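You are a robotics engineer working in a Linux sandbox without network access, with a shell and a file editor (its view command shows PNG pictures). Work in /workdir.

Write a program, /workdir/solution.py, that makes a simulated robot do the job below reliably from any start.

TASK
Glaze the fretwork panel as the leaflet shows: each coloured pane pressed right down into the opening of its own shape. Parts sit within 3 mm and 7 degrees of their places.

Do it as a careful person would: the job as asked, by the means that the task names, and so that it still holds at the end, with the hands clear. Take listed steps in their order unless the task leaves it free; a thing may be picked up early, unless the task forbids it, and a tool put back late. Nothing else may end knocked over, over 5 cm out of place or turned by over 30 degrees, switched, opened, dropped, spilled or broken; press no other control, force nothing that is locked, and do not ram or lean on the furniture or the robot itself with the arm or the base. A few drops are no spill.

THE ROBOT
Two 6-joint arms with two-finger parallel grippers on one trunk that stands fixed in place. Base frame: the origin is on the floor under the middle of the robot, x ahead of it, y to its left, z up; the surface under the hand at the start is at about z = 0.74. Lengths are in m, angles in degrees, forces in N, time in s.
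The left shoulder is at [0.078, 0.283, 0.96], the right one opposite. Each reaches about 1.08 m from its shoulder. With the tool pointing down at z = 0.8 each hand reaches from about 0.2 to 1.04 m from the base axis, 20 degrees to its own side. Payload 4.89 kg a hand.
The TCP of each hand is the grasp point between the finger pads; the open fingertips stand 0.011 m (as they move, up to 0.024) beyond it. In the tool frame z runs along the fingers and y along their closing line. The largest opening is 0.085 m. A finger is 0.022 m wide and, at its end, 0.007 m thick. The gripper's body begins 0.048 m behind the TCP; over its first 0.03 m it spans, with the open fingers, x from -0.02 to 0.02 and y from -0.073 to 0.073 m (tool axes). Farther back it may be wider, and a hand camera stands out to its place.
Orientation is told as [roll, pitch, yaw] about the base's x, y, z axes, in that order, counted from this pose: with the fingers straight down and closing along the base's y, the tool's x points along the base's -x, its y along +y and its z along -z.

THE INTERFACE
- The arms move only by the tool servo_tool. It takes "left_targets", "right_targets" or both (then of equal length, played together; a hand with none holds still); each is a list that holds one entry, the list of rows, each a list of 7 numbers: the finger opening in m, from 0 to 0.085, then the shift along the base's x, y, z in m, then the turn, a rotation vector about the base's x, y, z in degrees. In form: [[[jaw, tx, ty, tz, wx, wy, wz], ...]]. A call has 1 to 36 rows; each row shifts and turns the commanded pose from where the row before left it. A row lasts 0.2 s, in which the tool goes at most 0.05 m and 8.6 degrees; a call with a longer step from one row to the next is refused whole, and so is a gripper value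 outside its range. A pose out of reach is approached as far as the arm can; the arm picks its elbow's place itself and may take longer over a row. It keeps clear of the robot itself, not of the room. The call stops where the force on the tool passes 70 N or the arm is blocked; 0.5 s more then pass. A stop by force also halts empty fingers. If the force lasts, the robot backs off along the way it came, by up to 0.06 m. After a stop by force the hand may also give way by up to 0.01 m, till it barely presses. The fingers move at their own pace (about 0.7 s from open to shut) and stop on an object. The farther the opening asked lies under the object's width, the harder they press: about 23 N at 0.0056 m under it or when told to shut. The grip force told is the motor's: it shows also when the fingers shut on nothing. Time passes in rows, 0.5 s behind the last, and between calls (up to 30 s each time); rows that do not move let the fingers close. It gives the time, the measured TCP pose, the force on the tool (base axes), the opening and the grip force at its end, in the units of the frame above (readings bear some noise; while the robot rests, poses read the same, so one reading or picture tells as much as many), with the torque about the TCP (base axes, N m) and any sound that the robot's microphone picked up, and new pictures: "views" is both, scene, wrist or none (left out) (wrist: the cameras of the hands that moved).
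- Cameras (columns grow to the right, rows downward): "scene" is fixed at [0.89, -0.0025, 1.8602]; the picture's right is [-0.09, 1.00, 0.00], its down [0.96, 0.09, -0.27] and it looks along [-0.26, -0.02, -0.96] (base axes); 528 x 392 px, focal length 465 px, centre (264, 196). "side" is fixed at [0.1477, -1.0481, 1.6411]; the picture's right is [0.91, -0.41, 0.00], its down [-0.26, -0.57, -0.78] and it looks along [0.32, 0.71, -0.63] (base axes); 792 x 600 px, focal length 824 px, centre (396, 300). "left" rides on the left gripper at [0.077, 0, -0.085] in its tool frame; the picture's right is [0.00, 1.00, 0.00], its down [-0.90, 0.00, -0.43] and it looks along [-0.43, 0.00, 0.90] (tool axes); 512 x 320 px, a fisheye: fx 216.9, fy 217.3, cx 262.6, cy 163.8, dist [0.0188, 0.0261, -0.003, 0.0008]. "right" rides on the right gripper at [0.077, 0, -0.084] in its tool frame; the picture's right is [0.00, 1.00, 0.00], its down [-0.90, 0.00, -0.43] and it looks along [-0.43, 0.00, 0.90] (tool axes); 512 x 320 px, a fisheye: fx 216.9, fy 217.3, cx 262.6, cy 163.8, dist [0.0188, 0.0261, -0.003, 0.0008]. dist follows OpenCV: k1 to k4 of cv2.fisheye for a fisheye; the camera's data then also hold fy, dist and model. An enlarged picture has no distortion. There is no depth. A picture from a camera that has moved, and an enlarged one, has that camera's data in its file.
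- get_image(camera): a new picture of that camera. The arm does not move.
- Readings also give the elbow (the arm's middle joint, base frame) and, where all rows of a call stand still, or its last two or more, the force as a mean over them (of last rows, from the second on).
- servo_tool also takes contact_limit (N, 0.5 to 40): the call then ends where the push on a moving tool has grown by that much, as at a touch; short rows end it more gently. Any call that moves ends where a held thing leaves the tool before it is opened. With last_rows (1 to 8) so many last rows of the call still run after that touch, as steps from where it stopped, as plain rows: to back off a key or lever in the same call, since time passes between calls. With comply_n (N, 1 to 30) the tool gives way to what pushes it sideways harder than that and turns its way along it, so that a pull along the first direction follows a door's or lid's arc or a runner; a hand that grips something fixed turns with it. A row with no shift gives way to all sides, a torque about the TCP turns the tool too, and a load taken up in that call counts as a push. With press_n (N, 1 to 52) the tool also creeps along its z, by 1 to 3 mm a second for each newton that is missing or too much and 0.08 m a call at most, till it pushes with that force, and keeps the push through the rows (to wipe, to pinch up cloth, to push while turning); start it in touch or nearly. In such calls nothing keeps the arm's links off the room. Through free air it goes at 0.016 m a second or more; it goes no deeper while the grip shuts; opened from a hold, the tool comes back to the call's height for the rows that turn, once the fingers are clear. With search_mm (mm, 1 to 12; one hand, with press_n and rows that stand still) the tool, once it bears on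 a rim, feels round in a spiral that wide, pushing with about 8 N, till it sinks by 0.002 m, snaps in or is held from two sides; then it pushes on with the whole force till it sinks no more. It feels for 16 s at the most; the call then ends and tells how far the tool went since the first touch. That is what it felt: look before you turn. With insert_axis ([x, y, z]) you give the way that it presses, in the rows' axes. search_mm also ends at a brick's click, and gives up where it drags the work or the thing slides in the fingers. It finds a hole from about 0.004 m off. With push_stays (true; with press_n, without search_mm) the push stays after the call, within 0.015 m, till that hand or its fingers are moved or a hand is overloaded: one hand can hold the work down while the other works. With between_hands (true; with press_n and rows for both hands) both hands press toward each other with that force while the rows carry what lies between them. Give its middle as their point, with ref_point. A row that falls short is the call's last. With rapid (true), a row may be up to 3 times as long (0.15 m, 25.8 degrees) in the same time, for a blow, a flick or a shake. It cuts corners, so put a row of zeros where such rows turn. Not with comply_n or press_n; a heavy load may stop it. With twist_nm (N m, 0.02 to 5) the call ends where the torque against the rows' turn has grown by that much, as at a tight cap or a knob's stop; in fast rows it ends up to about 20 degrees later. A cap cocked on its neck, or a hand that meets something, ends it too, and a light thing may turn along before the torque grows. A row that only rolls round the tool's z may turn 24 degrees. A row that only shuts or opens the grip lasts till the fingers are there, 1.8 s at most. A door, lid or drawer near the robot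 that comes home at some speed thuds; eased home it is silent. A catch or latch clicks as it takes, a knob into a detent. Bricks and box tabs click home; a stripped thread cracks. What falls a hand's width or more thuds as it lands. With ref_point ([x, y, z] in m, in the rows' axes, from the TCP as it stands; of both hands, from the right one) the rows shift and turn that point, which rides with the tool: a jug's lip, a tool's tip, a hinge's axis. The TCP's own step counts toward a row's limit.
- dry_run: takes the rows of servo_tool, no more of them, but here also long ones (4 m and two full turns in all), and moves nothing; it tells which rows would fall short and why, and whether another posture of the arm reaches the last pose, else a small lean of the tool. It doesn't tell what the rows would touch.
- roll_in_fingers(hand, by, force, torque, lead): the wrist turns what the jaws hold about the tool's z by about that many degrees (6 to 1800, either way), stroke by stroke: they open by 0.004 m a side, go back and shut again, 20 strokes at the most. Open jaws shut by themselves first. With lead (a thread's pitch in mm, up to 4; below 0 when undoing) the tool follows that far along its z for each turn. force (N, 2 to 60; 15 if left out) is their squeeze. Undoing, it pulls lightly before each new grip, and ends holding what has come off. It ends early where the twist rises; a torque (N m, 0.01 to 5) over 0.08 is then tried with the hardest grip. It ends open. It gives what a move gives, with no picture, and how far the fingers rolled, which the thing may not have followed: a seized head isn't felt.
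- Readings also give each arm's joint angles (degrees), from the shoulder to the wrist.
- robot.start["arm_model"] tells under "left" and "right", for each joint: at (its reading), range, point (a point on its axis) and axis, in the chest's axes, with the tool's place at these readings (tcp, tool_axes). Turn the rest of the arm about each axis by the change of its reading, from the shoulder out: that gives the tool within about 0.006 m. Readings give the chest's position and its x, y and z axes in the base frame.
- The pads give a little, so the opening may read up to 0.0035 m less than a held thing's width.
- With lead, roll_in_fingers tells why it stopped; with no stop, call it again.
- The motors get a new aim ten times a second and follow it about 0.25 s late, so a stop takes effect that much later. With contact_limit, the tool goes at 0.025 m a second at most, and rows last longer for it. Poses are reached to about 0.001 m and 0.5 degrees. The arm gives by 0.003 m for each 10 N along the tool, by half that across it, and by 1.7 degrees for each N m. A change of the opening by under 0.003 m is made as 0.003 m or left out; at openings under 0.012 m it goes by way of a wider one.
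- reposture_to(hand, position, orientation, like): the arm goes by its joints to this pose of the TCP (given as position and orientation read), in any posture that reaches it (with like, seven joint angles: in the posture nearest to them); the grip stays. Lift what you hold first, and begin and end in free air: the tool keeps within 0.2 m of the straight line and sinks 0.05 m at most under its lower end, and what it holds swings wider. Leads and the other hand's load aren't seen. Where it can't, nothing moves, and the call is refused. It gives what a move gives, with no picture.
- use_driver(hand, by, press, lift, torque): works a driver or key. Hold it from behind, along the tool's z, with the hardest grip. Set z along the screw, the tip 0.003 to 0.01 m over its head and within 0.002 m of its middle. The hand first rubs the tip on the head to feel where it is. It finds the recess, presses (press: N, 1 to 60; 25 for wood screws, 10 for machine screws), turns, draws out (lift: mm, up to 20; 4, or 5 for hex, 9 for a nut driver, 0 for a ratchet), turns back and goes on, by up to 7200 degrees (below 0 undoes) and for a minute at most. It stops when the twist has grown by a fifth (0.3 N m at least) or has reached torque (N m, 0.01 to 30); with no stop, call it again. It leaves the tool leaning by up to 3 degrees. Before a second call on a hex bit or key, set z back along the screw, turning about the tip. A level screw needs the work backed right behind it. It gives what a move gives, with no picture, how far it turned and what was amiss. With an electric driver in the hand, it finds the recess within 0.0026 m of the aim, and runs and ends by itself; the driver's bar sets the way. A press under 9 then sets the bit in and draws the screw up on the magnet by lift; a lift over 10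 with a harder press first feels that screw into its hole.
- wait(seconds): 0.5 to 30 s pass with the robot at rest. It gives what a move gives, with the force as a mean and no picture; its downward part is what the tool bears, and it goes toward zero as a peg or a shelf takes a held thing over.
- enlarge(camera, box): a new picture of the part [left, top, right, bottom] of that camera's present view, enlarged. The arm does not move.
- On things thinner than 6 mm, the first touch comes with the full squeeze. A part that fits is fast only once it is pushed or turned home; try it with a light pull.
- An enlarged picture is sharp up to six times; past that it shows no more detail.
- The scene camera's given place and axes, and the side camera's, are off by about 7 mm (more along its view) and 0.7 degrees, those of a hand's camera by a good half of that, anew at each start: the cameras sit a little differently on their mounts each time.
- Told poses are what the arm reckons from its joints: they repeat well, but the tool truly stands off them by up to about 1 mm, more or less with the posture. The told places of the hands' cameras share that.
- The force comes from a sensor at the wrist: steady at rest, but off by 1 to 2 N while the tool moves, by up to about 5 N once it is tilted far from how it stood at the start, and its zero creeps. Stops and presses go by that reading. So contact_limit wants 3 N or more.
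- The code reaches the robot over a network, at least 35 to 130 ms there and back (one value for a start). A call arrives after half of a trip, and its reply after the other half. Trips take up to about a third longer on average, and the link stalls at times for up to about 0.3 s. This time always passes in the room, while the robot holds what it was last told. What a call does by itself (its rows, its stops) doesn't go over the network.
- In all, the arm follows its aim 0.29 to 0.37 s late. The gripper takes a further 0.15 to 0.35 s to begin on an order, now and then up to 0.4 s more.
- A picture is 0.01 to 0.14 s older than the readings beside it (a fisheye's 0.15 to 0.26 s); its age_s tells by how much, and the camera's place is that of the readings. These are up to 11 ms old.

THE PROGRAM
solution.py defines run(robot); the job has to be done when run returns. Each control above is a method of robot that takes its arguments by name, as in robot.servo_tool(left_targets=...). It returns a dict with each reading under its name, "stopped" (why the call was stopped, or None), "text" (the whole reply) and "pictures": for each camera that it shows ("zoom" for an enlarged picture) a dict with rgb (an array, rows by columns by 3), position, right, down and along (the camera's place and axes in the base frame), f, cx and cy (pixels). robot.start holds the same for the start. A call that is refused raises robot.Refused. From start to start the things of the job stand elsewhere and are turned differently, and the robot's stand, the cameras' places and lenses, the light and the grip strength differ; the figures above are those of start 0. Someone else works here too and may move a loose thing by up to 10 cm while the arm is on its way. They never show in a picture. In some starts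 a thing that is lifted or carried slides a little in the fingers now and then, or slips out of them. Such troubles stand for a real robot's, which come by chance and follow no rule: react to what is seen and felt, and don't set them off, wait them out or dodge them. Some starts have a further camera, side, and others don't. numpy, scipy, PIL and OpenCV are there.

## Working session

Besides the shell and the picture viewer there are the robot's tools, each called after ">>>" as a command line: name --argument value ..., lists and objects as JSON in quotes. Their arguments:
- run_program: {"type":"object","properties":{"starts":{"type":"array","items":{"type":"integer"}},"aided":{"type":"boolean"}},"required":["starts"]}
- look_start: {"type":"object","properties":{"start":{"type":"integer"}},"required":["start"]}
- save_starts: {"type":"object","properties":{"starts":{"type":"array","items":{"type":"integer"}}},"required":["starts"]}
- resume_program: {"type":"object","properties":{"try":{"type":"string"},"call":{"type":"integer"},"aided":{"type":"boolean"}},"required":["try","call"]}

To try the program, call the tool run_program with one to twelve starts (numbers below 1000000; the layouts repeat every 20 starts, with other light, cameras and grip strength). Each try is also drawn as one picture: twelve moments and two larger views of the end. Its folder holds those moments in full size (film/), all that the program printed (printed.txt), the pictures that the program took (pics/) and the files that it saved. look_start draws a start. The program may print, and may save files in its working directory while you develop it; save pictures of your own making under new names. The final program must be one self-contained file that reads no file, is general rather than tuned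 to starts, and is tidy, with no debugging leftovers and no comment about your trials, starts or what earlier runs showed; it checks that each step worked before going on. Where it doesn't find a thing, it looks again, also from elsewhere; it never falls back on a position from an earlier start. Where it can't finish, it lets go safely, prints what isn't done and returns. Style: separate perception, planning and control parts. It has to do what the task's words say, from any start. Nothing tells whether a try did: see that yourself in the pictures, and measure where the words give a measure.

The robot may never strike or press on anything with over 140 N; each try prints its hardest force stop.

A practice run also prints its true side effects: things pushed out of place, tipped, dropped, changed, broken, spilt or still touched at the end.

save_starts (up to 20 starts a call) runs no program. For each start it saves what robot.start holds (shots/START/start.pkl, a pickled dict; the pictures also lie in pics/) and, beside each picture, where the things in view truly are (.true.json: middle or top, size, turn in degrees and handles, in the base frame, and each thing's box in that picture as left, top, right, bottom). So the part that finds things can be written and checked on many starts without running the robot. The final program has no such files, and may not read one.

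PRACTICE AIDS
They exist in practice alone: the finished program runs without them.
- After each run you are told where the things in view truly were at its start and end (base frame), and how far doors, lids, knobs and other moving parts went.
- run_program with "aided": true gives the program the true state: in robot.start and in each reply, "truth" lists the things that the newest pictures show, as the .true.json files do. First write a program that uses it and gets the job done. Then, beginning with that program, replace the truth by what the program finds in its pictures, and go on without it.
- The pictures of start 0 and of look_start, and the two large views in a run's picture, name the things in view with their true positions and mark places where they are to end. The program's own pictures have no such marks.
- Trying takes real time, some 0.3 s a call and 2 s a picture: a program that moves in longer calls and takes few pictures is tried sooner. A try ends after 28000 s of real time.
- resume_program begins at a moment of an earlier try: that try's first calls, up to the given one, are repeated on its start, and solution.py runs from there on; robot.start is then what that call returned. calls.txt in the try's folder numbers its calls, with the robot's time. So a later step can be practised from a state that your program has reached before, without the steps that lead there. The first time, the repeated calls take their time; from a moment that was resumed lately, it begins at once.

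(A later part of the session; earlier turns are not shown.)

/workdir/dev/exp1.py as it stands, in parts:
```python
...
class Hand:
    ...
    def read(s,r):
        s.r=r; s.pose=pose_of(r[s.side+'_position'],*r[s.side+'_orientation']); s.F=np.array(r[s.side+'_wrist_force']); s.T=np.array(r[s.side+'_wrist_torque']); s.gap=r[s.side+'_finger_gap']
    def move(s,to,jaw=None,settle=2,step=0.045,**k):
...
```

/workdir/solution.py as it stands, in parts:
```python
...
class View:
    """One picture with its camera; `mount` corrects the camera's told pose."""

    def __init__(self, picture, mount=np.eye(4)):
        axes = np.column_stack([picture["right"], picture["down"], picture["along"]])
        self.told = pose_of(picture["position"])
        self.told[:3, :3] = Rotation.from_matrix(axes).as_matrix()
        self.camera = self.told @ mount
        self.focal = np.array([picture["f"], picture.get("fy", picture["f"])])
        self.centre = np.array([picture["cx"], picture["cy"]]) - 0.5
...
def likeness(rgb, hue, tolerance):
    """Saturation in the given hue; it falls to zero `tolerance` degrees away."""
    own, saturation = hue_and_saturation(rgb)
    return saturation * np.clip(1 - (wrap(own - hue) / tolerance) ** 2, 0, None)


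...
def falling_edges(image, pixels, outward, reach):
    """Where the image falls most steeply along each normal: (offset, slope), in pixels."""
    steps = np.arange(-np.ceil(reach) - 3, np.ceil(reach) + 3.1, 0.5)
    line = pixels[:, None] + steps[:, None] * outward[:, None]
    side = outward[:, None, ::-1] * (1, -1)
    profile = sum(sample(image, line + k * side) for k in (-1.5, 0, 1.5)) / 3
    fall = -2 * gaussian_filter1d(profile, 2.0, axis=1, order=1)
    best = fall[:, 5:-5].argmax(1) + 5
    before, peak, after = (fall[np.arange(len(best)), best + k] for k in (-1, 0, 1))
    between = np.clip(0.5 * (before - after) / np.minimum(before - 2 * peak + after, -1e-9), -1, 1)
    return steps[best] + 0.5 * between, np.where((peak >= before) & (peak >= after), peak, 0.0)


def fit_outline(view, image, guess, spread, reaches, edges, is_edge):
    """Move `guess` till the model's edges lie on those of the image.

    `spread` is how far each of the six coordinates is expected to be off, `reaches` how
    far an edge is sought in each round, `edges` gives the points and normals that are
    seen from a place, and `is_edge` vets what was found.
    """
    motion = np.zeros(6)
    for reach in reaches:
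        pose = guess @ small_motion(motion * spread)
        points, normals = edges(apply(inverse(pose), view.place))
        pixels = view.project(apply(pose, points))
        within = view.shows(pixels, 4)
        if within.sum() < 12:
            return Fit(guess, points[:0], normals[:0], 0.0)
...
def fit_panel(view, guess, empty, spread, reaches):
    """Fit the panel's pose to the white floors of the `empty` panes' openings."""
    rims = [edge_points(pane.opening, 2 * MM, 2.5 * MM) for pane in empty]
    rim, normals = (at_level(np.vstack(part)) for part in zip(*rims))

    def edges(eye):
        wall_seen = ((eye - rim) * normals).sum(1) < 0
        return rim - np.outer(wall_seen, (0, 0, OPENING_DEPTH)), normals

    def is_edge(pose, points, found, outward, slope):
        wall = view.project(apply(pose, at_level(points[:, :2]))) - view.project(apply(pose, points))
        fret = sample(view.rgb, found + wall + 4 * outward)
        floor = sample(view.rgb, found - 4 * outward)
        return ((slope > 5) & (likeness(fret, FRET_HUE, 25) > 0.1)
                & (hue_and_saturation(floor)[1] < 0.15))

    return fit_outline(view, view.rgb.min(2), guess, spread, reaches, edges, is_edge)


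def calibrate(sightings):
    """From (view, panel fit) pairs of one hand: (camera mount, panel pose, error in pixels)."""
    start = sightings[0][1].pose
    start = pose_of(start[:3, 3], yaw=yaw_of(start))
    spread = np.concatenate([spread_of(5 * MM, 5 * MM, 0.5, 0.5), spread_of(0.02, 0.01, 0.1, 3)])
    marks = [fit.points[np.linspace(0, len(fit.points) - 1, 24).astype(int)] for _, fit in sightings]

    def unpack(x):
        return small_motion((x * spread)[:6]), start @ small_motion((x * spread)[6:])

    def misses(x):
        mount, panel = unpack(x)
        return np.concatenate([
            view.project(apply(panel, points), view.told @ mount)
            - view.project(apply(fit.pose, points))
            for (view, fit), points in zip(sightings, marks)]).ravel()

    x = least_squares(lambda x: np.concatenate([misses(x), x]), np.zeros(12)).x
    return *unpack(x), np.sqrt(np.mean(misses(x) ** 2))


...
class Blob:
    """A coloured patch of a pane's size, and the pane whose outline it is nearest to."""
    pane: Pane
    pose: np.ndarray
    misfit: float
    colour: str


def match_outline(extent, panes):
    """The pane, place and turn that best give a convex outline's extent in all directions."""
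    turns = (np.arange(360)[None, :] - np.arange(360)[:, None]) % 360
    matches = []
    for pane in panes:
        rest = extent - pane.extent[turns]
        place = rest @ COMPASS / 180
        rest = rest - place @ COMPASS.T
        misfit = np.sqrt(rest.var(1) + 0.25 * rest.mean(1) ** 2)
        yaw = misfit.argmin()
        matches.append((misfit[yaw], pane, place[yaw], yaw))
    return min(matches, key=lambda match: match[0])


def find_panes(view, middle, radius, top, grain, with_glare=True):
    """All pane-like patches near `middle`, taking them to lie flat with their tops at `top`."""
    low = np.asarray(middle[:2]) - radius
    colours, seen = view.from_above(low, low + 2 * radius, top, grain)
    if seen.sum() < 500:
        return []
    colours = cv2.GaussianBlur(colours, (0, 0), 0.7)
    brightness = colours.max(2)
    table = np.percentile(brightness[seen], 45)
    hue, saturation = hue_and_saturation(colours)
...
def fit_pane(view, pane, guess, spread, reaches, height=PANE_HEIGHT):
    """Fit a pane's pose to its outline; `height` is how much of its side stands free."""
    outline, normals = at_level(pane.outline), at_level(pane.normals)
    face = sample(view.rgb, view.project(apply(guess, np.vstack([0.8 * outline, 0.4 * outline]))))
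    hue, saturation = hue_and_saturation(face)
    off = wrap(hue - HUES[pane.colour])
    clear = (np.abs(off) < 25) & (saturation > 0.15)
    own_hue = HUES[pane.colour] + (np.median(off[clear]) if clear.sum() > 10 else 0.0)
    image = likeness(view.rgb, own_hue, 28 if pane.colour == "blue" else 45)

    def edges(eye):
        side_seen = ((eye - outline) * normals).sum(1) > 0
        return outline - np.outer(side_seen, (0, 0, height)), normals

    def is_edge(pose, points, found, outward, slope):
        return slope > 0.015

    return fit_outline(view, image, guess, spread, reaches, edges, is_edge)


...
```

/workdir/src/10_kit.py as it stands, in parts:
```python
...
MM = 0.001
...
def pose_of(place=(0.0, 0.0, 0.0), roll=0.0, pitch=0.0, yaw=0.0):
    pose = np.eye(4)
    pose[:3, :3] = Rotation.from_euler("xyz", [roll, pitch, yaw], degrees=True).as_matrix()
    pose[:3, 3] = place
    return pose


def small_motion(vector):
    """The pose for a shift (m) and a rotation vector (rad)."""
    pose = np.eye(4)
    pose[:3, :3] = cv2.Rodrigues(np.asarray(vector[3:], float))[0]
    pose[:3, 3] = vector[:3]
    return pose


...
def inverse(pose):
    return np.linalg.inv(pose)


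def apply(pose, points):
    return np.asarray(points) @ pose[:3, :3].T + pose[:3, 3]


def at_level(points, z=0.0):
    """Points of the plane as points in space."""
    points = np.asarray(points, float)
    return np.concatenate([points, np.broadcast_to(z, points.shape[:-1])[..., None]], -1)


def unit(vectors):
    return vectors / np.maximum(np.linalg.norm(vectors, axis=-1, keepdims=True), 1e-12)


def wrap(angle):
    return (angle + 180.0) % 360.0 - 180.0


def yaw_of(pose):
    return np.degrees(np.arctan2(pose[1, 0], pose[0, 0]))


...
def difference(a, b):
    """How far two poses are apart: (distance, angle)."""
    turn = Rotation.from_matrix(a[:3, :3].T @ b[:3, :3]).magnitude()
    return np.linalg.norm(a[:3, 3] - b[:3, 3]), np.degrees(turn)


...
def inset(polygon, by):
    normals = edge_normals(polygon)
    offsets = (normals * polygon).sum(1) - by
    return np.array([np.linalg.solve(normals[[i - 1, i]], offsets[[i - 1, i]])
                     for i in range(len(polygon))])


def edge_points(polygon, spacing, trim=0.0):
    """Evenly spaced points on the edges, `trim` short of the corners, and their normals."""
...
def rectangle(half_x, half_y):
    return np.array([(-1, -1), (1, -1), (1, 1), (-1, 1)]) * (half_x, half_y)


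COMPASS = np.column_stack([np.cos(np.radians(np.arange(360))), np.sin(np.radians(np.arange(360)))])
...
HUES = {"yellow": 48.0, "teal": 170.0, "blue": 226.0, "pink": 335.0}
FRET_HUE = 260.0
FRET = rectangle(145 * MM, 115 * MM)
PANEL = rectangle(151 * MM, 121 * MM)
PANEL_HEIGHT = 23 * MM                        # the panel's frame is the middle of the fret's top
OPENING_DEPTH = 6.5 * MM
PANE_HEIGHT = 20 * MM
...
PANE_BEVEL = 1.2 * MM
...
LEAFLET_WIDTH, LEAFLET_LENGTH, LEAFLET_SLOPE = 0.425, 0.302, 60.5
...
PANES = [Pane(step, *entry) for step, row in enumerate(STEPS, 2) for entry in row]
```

View /workdir/dev/m.png

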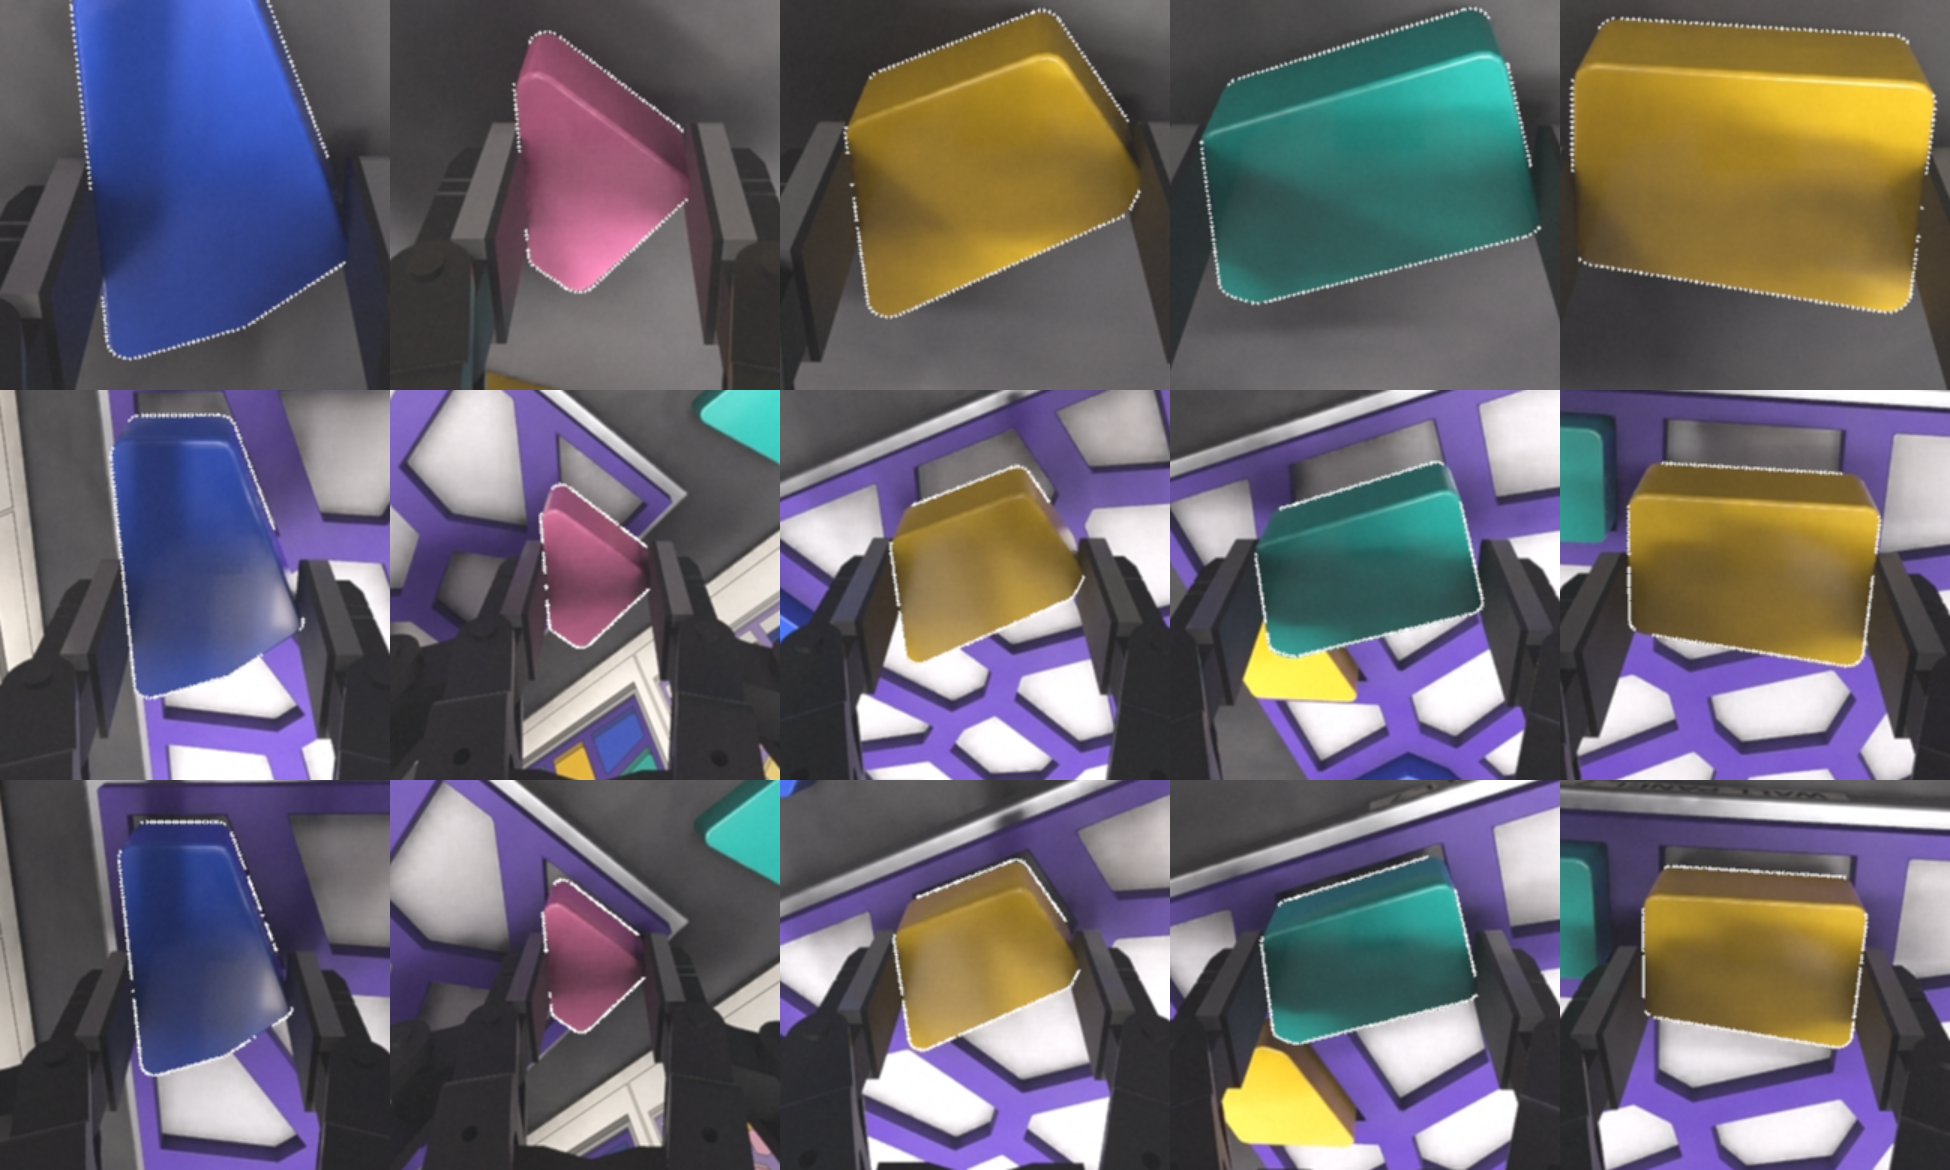

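```bash
cd /workdir; cat > src/20_perception.py <<'E'
# ======================================================================================
# Perception
# ======================================================================================

class View:
    """One picture with its camera; `mount` corrects the camera's told pose."""

    def __init__(self, picture, mount=np.eye(4)):
        axes = np.column_stack([picture["right"], picture["down"], picture["along"]])
        self.told = pose_of(picture["position"])
        self.told[:3, :3] = Rotation.from_matrix(axes).as_matrix()
        self.camera = self.told @ mount
        self.focal = np.array([picture["f"], picture.get("fy", picture["f"])])
        self.centre = np.array([picture["cx"], picture["cy"]]) - 0.5
        self.fisheye = picture["dist"] if picture.get("model") == "fisheye" else None
        self.rgb = white_balanced(picture["rgb"])

    @property
    def place(self):
        return self.camera[:3, 3]

    def project(self, points, camera=None):
        camera = self.camera if camera is None else camera
        local = (points - camera[:3, 3]) @ camera[:3, :3]
        if self.fisheye is None:
            return self.centre + self.focal * local[..., :2] / np.maximum(local[..., 2:], 1e-6)
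        angle = np.arctan2(np.linalg.norm(local[..., :2], axis=-1), local[..., 2])[..., None]
        bent = angle * np.polyval([*self.fisheye[::-1], 1.0], np.minimum(angle, 1.5) ** 2)
        return self.centre + self.focal * bent * unit(local[..., :2])

    def shows(self, pixels, border=1.0):
        size = np.array(self.rgb.shape[1::-1])
        return ((pixels >= border) & (pixels <= size - 1 - border)).all(-1)

    def downward(self, points):
        """How far below the picture's middle points appear, as an angle."""
        local = (points - self.place) @ self.camera[:3, :3]
        return np.degrees(np.arctan2(local[..., 1], local[..., 2]))

    def shows_clear(self, points, limit=FINGERS_BEGIN):
        """Whether a hand's camera shows points above what the hand itself hides."""
        return self.shows(self.project(points), 4) & (self.downward(points) < limit)

    def from_above(self, low, high, height, grain):
        """The picture laid on a level plane: (colours, places); rows run along y."""
        x, y = np.meshgrid(np.arange(low[0], high[0], grain), np.arange(low[1], high[1], grain))
        places = at_level(np.dstack([x, y]), height)
        pixels = np.clip(self.project(places), -10, 5000).astype(np.float32)
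        return cv2.remap(self.rgb, pixels, None, cv2.INTER_LINEAR), places


def white_balanced(rgb):
    image = np.asarray(rgb, np.float32)
    top, low = image.max(2), image.min(2)
    grey = (top - low < 0.22 * top) & (top > 50) & (top < 245)
    if grey.sum() < 500:
        return image
    cast = np.median(image[grey] / image[grey].mean(1, keepdims=True), 0)
    return image / cast.astype(np.float32)


def hue_and_saturation(rgb):
    red, green, blue = np.moveaxis(rgb, -1, 0)
    a, b = red - (green + blue) / 2, (green - blue) * 0.866
    return np.degrees(np.arctan2(b, a)), np.hypot(a, b) / (rgb.max(-1) + 20)


def likeness(rgb, hue, tolerance):
    """Saturation in the given hue; it falls to zero `tolerance` degrees away."""
    own, saturation = hue_and_saturation(rgb)
    return saturation * np.clip(1 - (wrap(own - hue) / tolerance) ** 2, 0, None)


def sample(image, pixels):
    if image.ndim == 3:
        return np.stack([sample(image[..., k], pixels) for k in range(3)], -1)
    return map_coordinates(image, [pixels[..., 1], pixels[..., 0]], order=1, mode="nearest")


# ---- Searching the table for a flat pattern ------------------------------------------

SEARCH_LOW, SEARCH_HIGH, SEARCH_GRAIN = np.array([0.1, -0.8]), np.array([1.45, 0.8]), 3 * MM


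def best_place(evidence, height, frame, lit, unlit, yaws):
    """Where a pattern best fits a plane's evidence (from 0 to 1): (score, pose).

    Within the polygon `frame` the evidence is expected in `lit`, but not in `unlit`.
    """
    half = int(np.linalg.norm(frame, axis=1).max() / SEARCH_GRAIN) + 2

    def match(yaw):
        def filled(polygons):
            mask = np.zeros((2 * half + 1, 2 * half + 1), np.uint8)
            for polygon in polygons:
                corners = apply(pose_of(yaw=yaw), at_level(polygon))[:, :2] / SEARCH_GRAIN + half
                cv2.fillConvexPoly(mask, np.int32(np.round(corners * 16)), 1, shift=4)
            return mask > 0
        inside = filled(lit) & ~filled(unlit)
        outside = filled([frame]) & ~inside
        pattern = np.float32(inside / inside.sum() - outside / outside.sum())
        scores = cv2.matchTemplate(np.float32(evidence), pattern, cv2.TM_CCORR)
        _, score, _, corner = cv2.minMaxLoc(scores)
        return score, yaw, corner

    rough = max(match(yaw) for yaw in yaws)[1]
    score, yaw, corner = max(match(rough + turn) for turn in np.arange(-3, 3.1, 0.5))
    place = SEARCH_LOW + (np.array(corner) + half) * SEARCH_GRAIN
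    return score, pose_of((*place, height), yaw=yaw)


def find_panel(view, height):
    """Search a picture for the fret's pattern: (score, rough pose)."""
    colours, _ = view.from_above(SEARCH_LOW, SEARCH_HIGH, height, SEARCH_GRAIN)
    purple = np.clip(likeness(colours, FRET_HUE, 25) / 0.2, 0, 1)
    openings = [inset(pane.opening, 1.5 * MM) for pane in PANES]
    return best_place(purple, height, inset(FRET, -9 * MM), [FRET], openings, range(0, 360, 4))


def find_leaflet(view, panel):
    """Search a picture for the leaflet's white lower edge: (score, pose with x to the back)."""
    table = panel[2, 3] - PANEL_HEIGHT
    colours, places = view.from_above(SEARCH_LOW, SEARCH_HIGH, table, SEARCH_GRAIN)
    local = np.abs(apply(inverse(panel), places)[..., :2])
    on_panel = (local < PANEL.max(0) + 10 * MM).all(-1)
    around = (local < PANEL.max(0) + 60 * MM).all(-1) & ~on_panel
    level = colours.min(2)
    dark, white = np.percentile(level[around], 40), np.percentile(level[on_panel], 80)
    paper = np.clip((level - dark) / max(0.7 * (white - dark), 20), 0, 1) * ~on_panel
    margin = rectangle(5 * MM, LEAFLET_WIDTH / 2) + (6 * MM, 0)
    frame = rectangle(12 * MM, LEAFLET_WIDTH / 2 + 30 * MM) - (1 * MM, 0)
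    return best_place(paper, table, frame, [margin], [], range(-44, 45, 2))


# ---- Fitting a known outline to the edges in a picture -------------------------------

@dataclass
class Fit:
    pose: np.ndarray
    points: np.ndarray      # the model's edge points that the picture bears out
    share: float            # their share of the edge points within the picture


def falling_edges(image, pixels, outward, reach):
    """Where the image falls most steeply along each normal: (offset, slope), in pixels."""
    steps = np.arange(-np.ceil(reach) - 3, np.ceil(reach) + 3.1, 0.5)
    line = pixels[:, None] + steps[:, None] * outward[:, None]
    side = outward[:, None, ::-1] * (1, -1)
    profile = sum(sample(image, line + k * side) for k in (-1.5, 0, 1.5)) / 3
    fall = -2 * gaussian_filter1d(profile, 2.0, axis=1, order=1)
    best = fall[:, 5:-5].argmax(1) + 5
    before, peak, after = (fall[np.arange(len(best)), best + k] for k in (-1, 0, 1))
    between = np.clip(0.5 * (before - after) / np.minimum(before - 2 * peak + after, -1e-9), -1, 1)
    return steps[best] + 0.5 * between, np.where((peak >= before) & (peak >= after), peak, 0.0)


def fit_outline(view, image, guess, spread, reach, edges, is_edge):
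    """Move `guess` till the model's edges lie on those of the image.

    `spread` is how far each of the six coordinates is expected to be off, `reach` how far
    an edge is sought at first, `edges` gives the points and normals that are seen at a
    pose, and `is_edge` vets what was found.
    """
    motion = np.zeros(6)
    for reach in np.geomspace(reach, 1 * MM, 2 + int(np.log2(reach / MM))):
        pose = guess @ small_motion(motion * spread)
        points, normals = edges(pose)
        pixels = view.project(apply(pose, points))
        within = view.shows(pixels, 4)
        if within.sum() < 30:
            return Fit(guess, points[:0], 0.0)
        points, normals, pixels = points[within], normals[within], pixels[within]
        along = view.project(apply(pose, points + MM * np.cross((0, 0, 1), normals))) - pixels
        across = view.project(apply(pose, points + MM * normals)) - pixels
        outward = unit(along[:, ::-1] * (1, -1))
        outward *= np.sign((outward * across).sum(1))[:, None]
        pixel_size = MM / np.median(np.linalg.norm(along, axis=1))
        offset, slope = falling_edges(image, pixels, outward, reach / pixel_size)
        found = pixels + offset[:, None] * outward
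        good = is_edge(pose, points, found, outward, slope)

        def misses(motion):
            moved = view.project(apply(guess @ small_motion(motion * spread), points))
            return ((moved - found) * outward).sum(1) * pixel_size

        def cost(motion):
            miss = misses(motion)[good] / (reach / 5)
            capped = np.sign(miss) * np.sqrt(np.log1p(miss ** 2)) * reach / 5
            return np.concatenate([capped / (0.4 * MM), motion])

        motion = least_squares(cost, motion, max_nfev=15).x
    good &= np.abs(misses(motion)) < max(0.4 * MM, 0.8 * pixel_size)
    return Fit(guess @ small_motion(motion * spread), points[good], good.mean())


def spread_of(sideways, up, tilt, turn):
    return np.array([sideways, sideways, up, *np.radians([tilt, tilt, turn])])


def fit_panel(view, guess, empty, spread, reach, limit=FINGERS_BEGIN):
    """Fit the panel's pose to the white floors of the `empty` panes' openings."""
    rims = [edge_points(pane.opening, 1.5 * MM, 2.5 * MM) for pane in empty]
    rim, normals = (at_level(np.vstack(part)) for part in zip(*rims))

    def edges(pose):
        wall_seen = ((apply(inverse(pose), view.place) - rim) * normals).sum(1) < 0
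        clear = view.shows_clear(apply(pose, rim), limit)
        return (rim - np.outer(wall_seen, (0, 0, OPENING_DEPTH)))[clear], normals[clear]

    def is_edge(pose, points, found, outward, slope):
        wall = view.project(apply(pose, at_level(points[:, :2]))) - view.project(apply(pose, points))
        fret = sample(view.rgb, found + wall + 4 * outward)
        floor = sample(view.rgb, found - 4 * outward)
        return ((slope > 3) & (likeness(fret, FRET_HUE, 25) > 0.1)
                & (hue_and_saturation(floor)[1] < 0.2))

    return fit_outline(view, view.rgb.min(2), guess, spread, reach, edges, is_edge)


def fit_pane(view, pane, guess, spread, reach, height=PANE_HEIGHT):
    """Fit a pane's pose to its outline; `height` is how much of its side stands free."""
    outline, normals = at_level(pane.outline), at_level(pane.normals)
    face = sample(view.rgb, view.project(apply(guess, np.vstack([0.8 * outline, 0.4 * outline]))))
    hue, saturation = hue_and_saturation(face)
    off = wrap(hue - HUES[pane.colour])
    clear = (np.abs(off) < 25) & (saturation > 0.15)
    own_hue = HUES[pane.colour] + (np.median(off[clear]) if clear.sum() > 10 else 0.0)
    image = likeness(view.rgb, own_hue, 28 if pane.colour == "blue" else 45)

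    def edges(pose):
        side_seen = ((apply(inverse(pose), view.place) - outline) * normals).sum(1) > 0
        return at_level(pane.outline, -np.where(side_seen, height, PANE_BEVEL)), normals

    def is_edge(pose, points, found, outward, slope):
        return slope > 0.015

    return fit_outline(view, image, guess, spread, reach, edges, is_edge)


def calibrate(sightings):
    """From (view, panel fit) pairs of one hand: (camera mount, panel pose, error in pixels)."""
    start = sightings[0][1].pose
    start = pose_of(start[:3, 3], yaw=yaw_of(start))
    spread = np.concatenate([spread_of(5 * MM, 5 * MM, 0.5, 0.5), spread_of(0.02, 0.01, 0.1, 3)])
    marks = [fit.points[np.linspace(0, len(fit.points) - 1, 24).astype(int)] for _, fit in sightings]

    def unpack(x):
        return small_motion((x * spread)[:6]), start @ small_motion((x * spread)[6:])

    def misses(x):
        mount, panel = unpack(x)
        return np.concatenate([
            view.project(apply(panel, points), view.told @ mount)
            - view.project(apply(fit.pose, points))
            for (view, fit), points in zip(sightings, marks)]).ravel()

    x = least_squares(lambda x: np.concatenate([misses(x), x]), np.zeros(12)).x
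    return *unpack(x), np.sqrt(np.mean(misses(x) ** 2))


# ---- Telling the panes apart ---------------------------------------------------------

@dataclass
class Blob:
    """A coloured patch of a pane's size, and the pane whose outline it is nearest to."""
    pane: Pane
    pose: np.ndarray
    misfit: float
    whole: bool


def match_outline(extent, panes):
    """The pane, place and turn that best give a convex outline's extent in all directions."""
    turns = (np.arange(360)[None, :] - np.arange(360)[:, None]) % 360
    matches = []
    for pane in panes:
        rest = extent - pane.extent[turns]
        place = rest @ COMPASS / 180
        rest = rest - place @ COMPASS.T
        misfit = np.sqrt(rest.var(1) + 0.25 * rest.mean(1) ** 2)
        yaw = misfit.argmin()
        matches.append((misfit[yaw], pane, place[yaw], yaw))
    return min(matches, key=lambda match: match[0])


def find_panes(view, middle, radius, top, grain, limit=FINGERS_BEGIN):
    """All pane-like patches near `middle`, taking them to lie flat with their tops at `top`."""
    low = np.asarray(middle[:2]) - radius
    colours, places = view.from_above(low, low + 2 * radius, top - PANE_BEVEL, grain)
    seen = view.shows_clear(places, limit)
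    if seen.sum() < 500:
        return []
    colours = cv2.GaussianBlur(colours, (0, 0), 0.7)
    brightness = colours.max(2)
    table = np.percentile(brightness[seen], 45)
    hue, saturation = hue_and_saturation(colours)
    glare = seen & (brightness > table + 0.4 * (255 - table)) & (saturation < 0.3)
    rim = cv2.dilate(np.uint8(np.pad(~seen[1:-1, 1:-1], 1, constant_values=True)), None) > 0
    shrink = (view.place[2] - top + PANE_BEVEL) / (view.place[2] - top + PANE_HEIGHT)
    blobs = []
    for colour, own_hue in HUES.items():
        near = np.abs(wrap(hue - own_hue)) < (18 if colour == "blue" else 32)
        tinted = seen & near & (saturation > 0.06)
        coloured = tinted & (saturation > 0.2)
        for mask in (coloured, coloured | glare):
            count, labels, stats, _ = cv2.connectedComponentsWithStats(np.uint8(mask), connectivity=4)
            for label in range(1, count):
                if not 300 < stats[label, cv2.CC_STAT_AREA] * (grain / MM) ** 2 < 9000:
                    continue
                patch = labels == label
                if tinted[patch].mean() < 0.1:
                    continue
                hull = cv2.convexHull(cv2.findNonZero(np.uint8(patch)))[:, 0] * grain + low
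                extent = (hull @ COMPASS.T).max(0) + 0.2 * grain
                # On the side towards the camera the outline is that of the pane's foot.
                foot = (extent - (1 - shrink) * (COMPASS @ view.place[:2])) / shrink
                misfit, pane, place, yaw = match_outline(
                    np.minimum(extent, foot), [pane for pane in PANES if pane.colour == colour])
                blobs.append(Blob(pane, pose_of((*place, top), yaw=yaw), misfit, not rim[patch].any()))
    kept = []
    for blob in sorted(blobs, key=lambda blob: (not blob.whole, blob.misfit)):
        if all(difference(blob.pose, other.pose)[0] > 20 * MM for other in kept):
            kept.append(blob)
    return kept


E
python - <<'E'
s=open('/workdir/src/10_kit.py').read()
s=s.rstrip()+'''


# ======================================================================================
# The hand
# ======================================================================================
# Its frame stands at the TCP, with z up the fingers, y along their closing line and the
# camera towards -x.

CAMERA = np.array([-0.077, 0.0, 0.0845])
CAMERA_SLANT = 25.5       # its line of sight, from the fingers' direction towards +x
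FINGERS_BEGIN = 4.0       # the angle below a picture's middle at which the fingers show
WIDEST = 0.085
PAD_WIDTH, PAD_THICKNESS = 22 * MM, 6.5 * MM
FINGER_WIDTH, FINGER_THICKNESS = 15 * MM, 13 * MM


def tip_length(gap):
    """How far the fingertips stand beyond the TCP: they swing out as they shut."""
    return np.sqrt(0.0575 ** 2 - (gap / 2 - 0.0055) ** 2) - 0.033


'''
open('/workdir/src/10_kit.py','w').write(s)
E
cat > dev/t.py <<'E'
import sys,pickle,json,time,glob
exec(open('src/10_kit.py').read()+open('src/20_perception.py').read())
ims=[];LL={}
for i in range(20):
    d=pickle.load(open(f'shots/{i}/start.pkl','rb'))
    o=[];t=time.time()
    for c,p in d['pictures'].items():
        v=View(p); s,T=find_panel(v,0.763); s2,L=find_leaflet(v,T); o.append(f"{c} {s:.2f} L {s2:.2f} {L[0,3]-T[0,3]:.3f} {L[1,3]-T[1,3]:6.3f} {yaw_of(L):4.0f}")
        if c=='scene':
            im=np.ascontiguousarray(p['rgb']); sl=np.radians(LEAFLET_SLOPE); w=LEAFLET_WIDTH/2; a,b=LEAFLET_LENGTH*np.cos(sl),LEAFLET_LENGTH*np.sin(sl)
            cv2.polylines(im,[np.int32(v.project(apply(L,[(0,-w,0),(0,w,0),(a,w,b),(a,-w,b)])))],True,(255,0,0)); ims.append(cv2.resize(im,(400,300)))
    print(i,' | '.join(o),round(time.time()-t,1))
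cv2.imwrite('dev/m.png',np.vstack([np.hstack(ims[5*i:5*i+5]) for i in range(4)])[...,::-1])
E
python dev/t.py
```

```text
0 scene 0.85 L 0.73 0.168 -0.045   -2 | right 0.76 L 0.87 0.177 -0.057    0 | left 0.63 L 0.52 0.177 -0.198    0 | side 0.79 L 0.93 0.174 -0.027   -0 2.1
1 scene 0.81 L 0.88 0.162  0.057   -0 | right 0.73 L 0.66 0.162  0.057   -1 | left 0.73 L 0.83 0.318 -0.312   46 | side 0.84 L 0.70 0.162  0.045   -2 2.0
2 scene 0.69 L 0.91 0.174  0.036    0 | right 0.67 L 0.63 0.081  0.672  -44 | left 0.72 L 0.67 0.177  0.024    1 | side 0.81 L 0.68 0.168  0.054    1 1.8
3 scene 0.84 L 0.92 0.204  0.000    4 | right 0.59 L 0.59 0.201 -0.024    5 | left 0.70 L 0.57 0.213 -0.069    6 | side 0.81 L 0.91 0.204  0.009    4 1.8
4 scene 0.77 L 0.91 0.183  0.024   -3 | right 0.77 L 0.64 0.384  0.003   -6 | left 0.70 L 0.85 0.183  0.015   -3 | side 0.85 L 0.64 0.180  0.036   -4 1.8
5 scene 0.58 L 0.91 0.165 -0.105   -0 | right 0.70 L 0.77 0.177 -0.171    0 | left 0.67 L 0.71 0.180 -0.150    0 | side 0.73 L 0.89 0.171 -0.099    0 1.9
6 scene 0.86 L 0.89 0.171  0.045   -2 | right 0.60 L 0.48 0.174  0.048   -3 | left 0.41 L 0.55 0.165  0.066   -3 | side 0.84 L 0.90 0.168  0.036   -2 1.8
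7 scene 0.83 L 0.91 0.189  0.051   -7 | right 0.66 L 0.55 0.183 -0.048   -8 | left 0.67 L 0.84 0.315 -0.312   46 | side 0.71 L 0.91 0.192  0.072   -7 1.8
8 scene 0.81 L 0.59 0.156 -0.036   -2 | right 0.82 L 0.76 0.165 -0.030   -2 | left 0.73 L 0.86 0.288 -0.420   38 | side 0.74 L 0.90 0.165 -0.015   -2 1.7
9 scene 0.78 L 0.88 0.174  0.048    4 | right 0.65 L 0.57 0.180  0.048    4 | left 0.51 L 0.44 0.162  0.246    6 | side 0.81 L 0.86 0.177  0.027    4 1.6
10 scene 0.51 L 0.86 0.249 -0.036    3 | right 0.73 L 0.77 0.255 -0.063    4 | left 0.71 L 0.61 0.255 -0.162    4 | side 0.85 L 0.66 0.246 -0.048    4 1.8
11 scene 0.81 L 0.88 0.210  0.045    2 | right 0.79 L 0.61 0.219  0.045    2 | left 0.69 L 0.55 0.213  0.030    2 | side 0.70 L 0.87 0.222  0.051    2 1.6
12 scene 0.84 L 0.87 0.222  0.084    0 | right 0.80 L 0.62 0.228  0.093    0 | left 0.68 L 0.84 0.219  0.066    0 | side 0.74 L 0.90 0.225  0.093    0 1.6
13 scene 0.69 L 0.85 0.222  0.000    4 | right 0.82 L 0.71 0.231 -0.042    6 | left 0.70 L 0.52 0.225 -0.009    5 | side 0.76 L 0.90 0.228  0.006    4 1.4
14 scene 0.85 L 0.79 0.192 -0.033    1 | right 0.68 L 0.58 0.201 -0.081    0 | left 0.60 L 0.47 0.198 -0.042    1 | side 0.36 L 0.95 0.195 -0.027    1 1.4
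15 scene 0.67 L 0.90 0.237 -0.021   -4 | right 0.83 L 0.78 0.240 -0.063   -4 | left 0.71 L 0.90 0.237 -0.039   -4 | side 0.75 L 0.89 0.243 -0.036   -4 1.4
16 scene 0.76 L 0.89 0.195  0.048   -4 | right 0.72 L 0.60 0.186 -0.087   -4 | left 0.65 L 0.53 0.198  0.027   -4 | side 0.86 L 0.75 0.189  0.051   -4 1.4
17 scene 0.77 L 0.82 0.174 -0.075    2 | right 0.81 L 0.71 0.177 -0.066    2 | left 0.65 L 0.50 0.183 -0.078    2 | side 0.71 L 0.58 0.177 -0.063    2 1.4
18 scene 0.76 L 0.91 0.192  0.051    0 | right 0.62 L 0.51 0.198 -0.003    0 | left 0.66 L 0.39 -0.408  0.684    0 | side 0.84 L 0.79 0.189  0.066    0 1.4
19 scene 0.85 L 0.87 0.159 -0.009    2 | right 0.72 L 0.65 0.168  0.003    4 | left 0.70 L 0.73 0.165 -0.066    4 | side 0.85 L 0.81 0.279 -0.384   33 1.4
```

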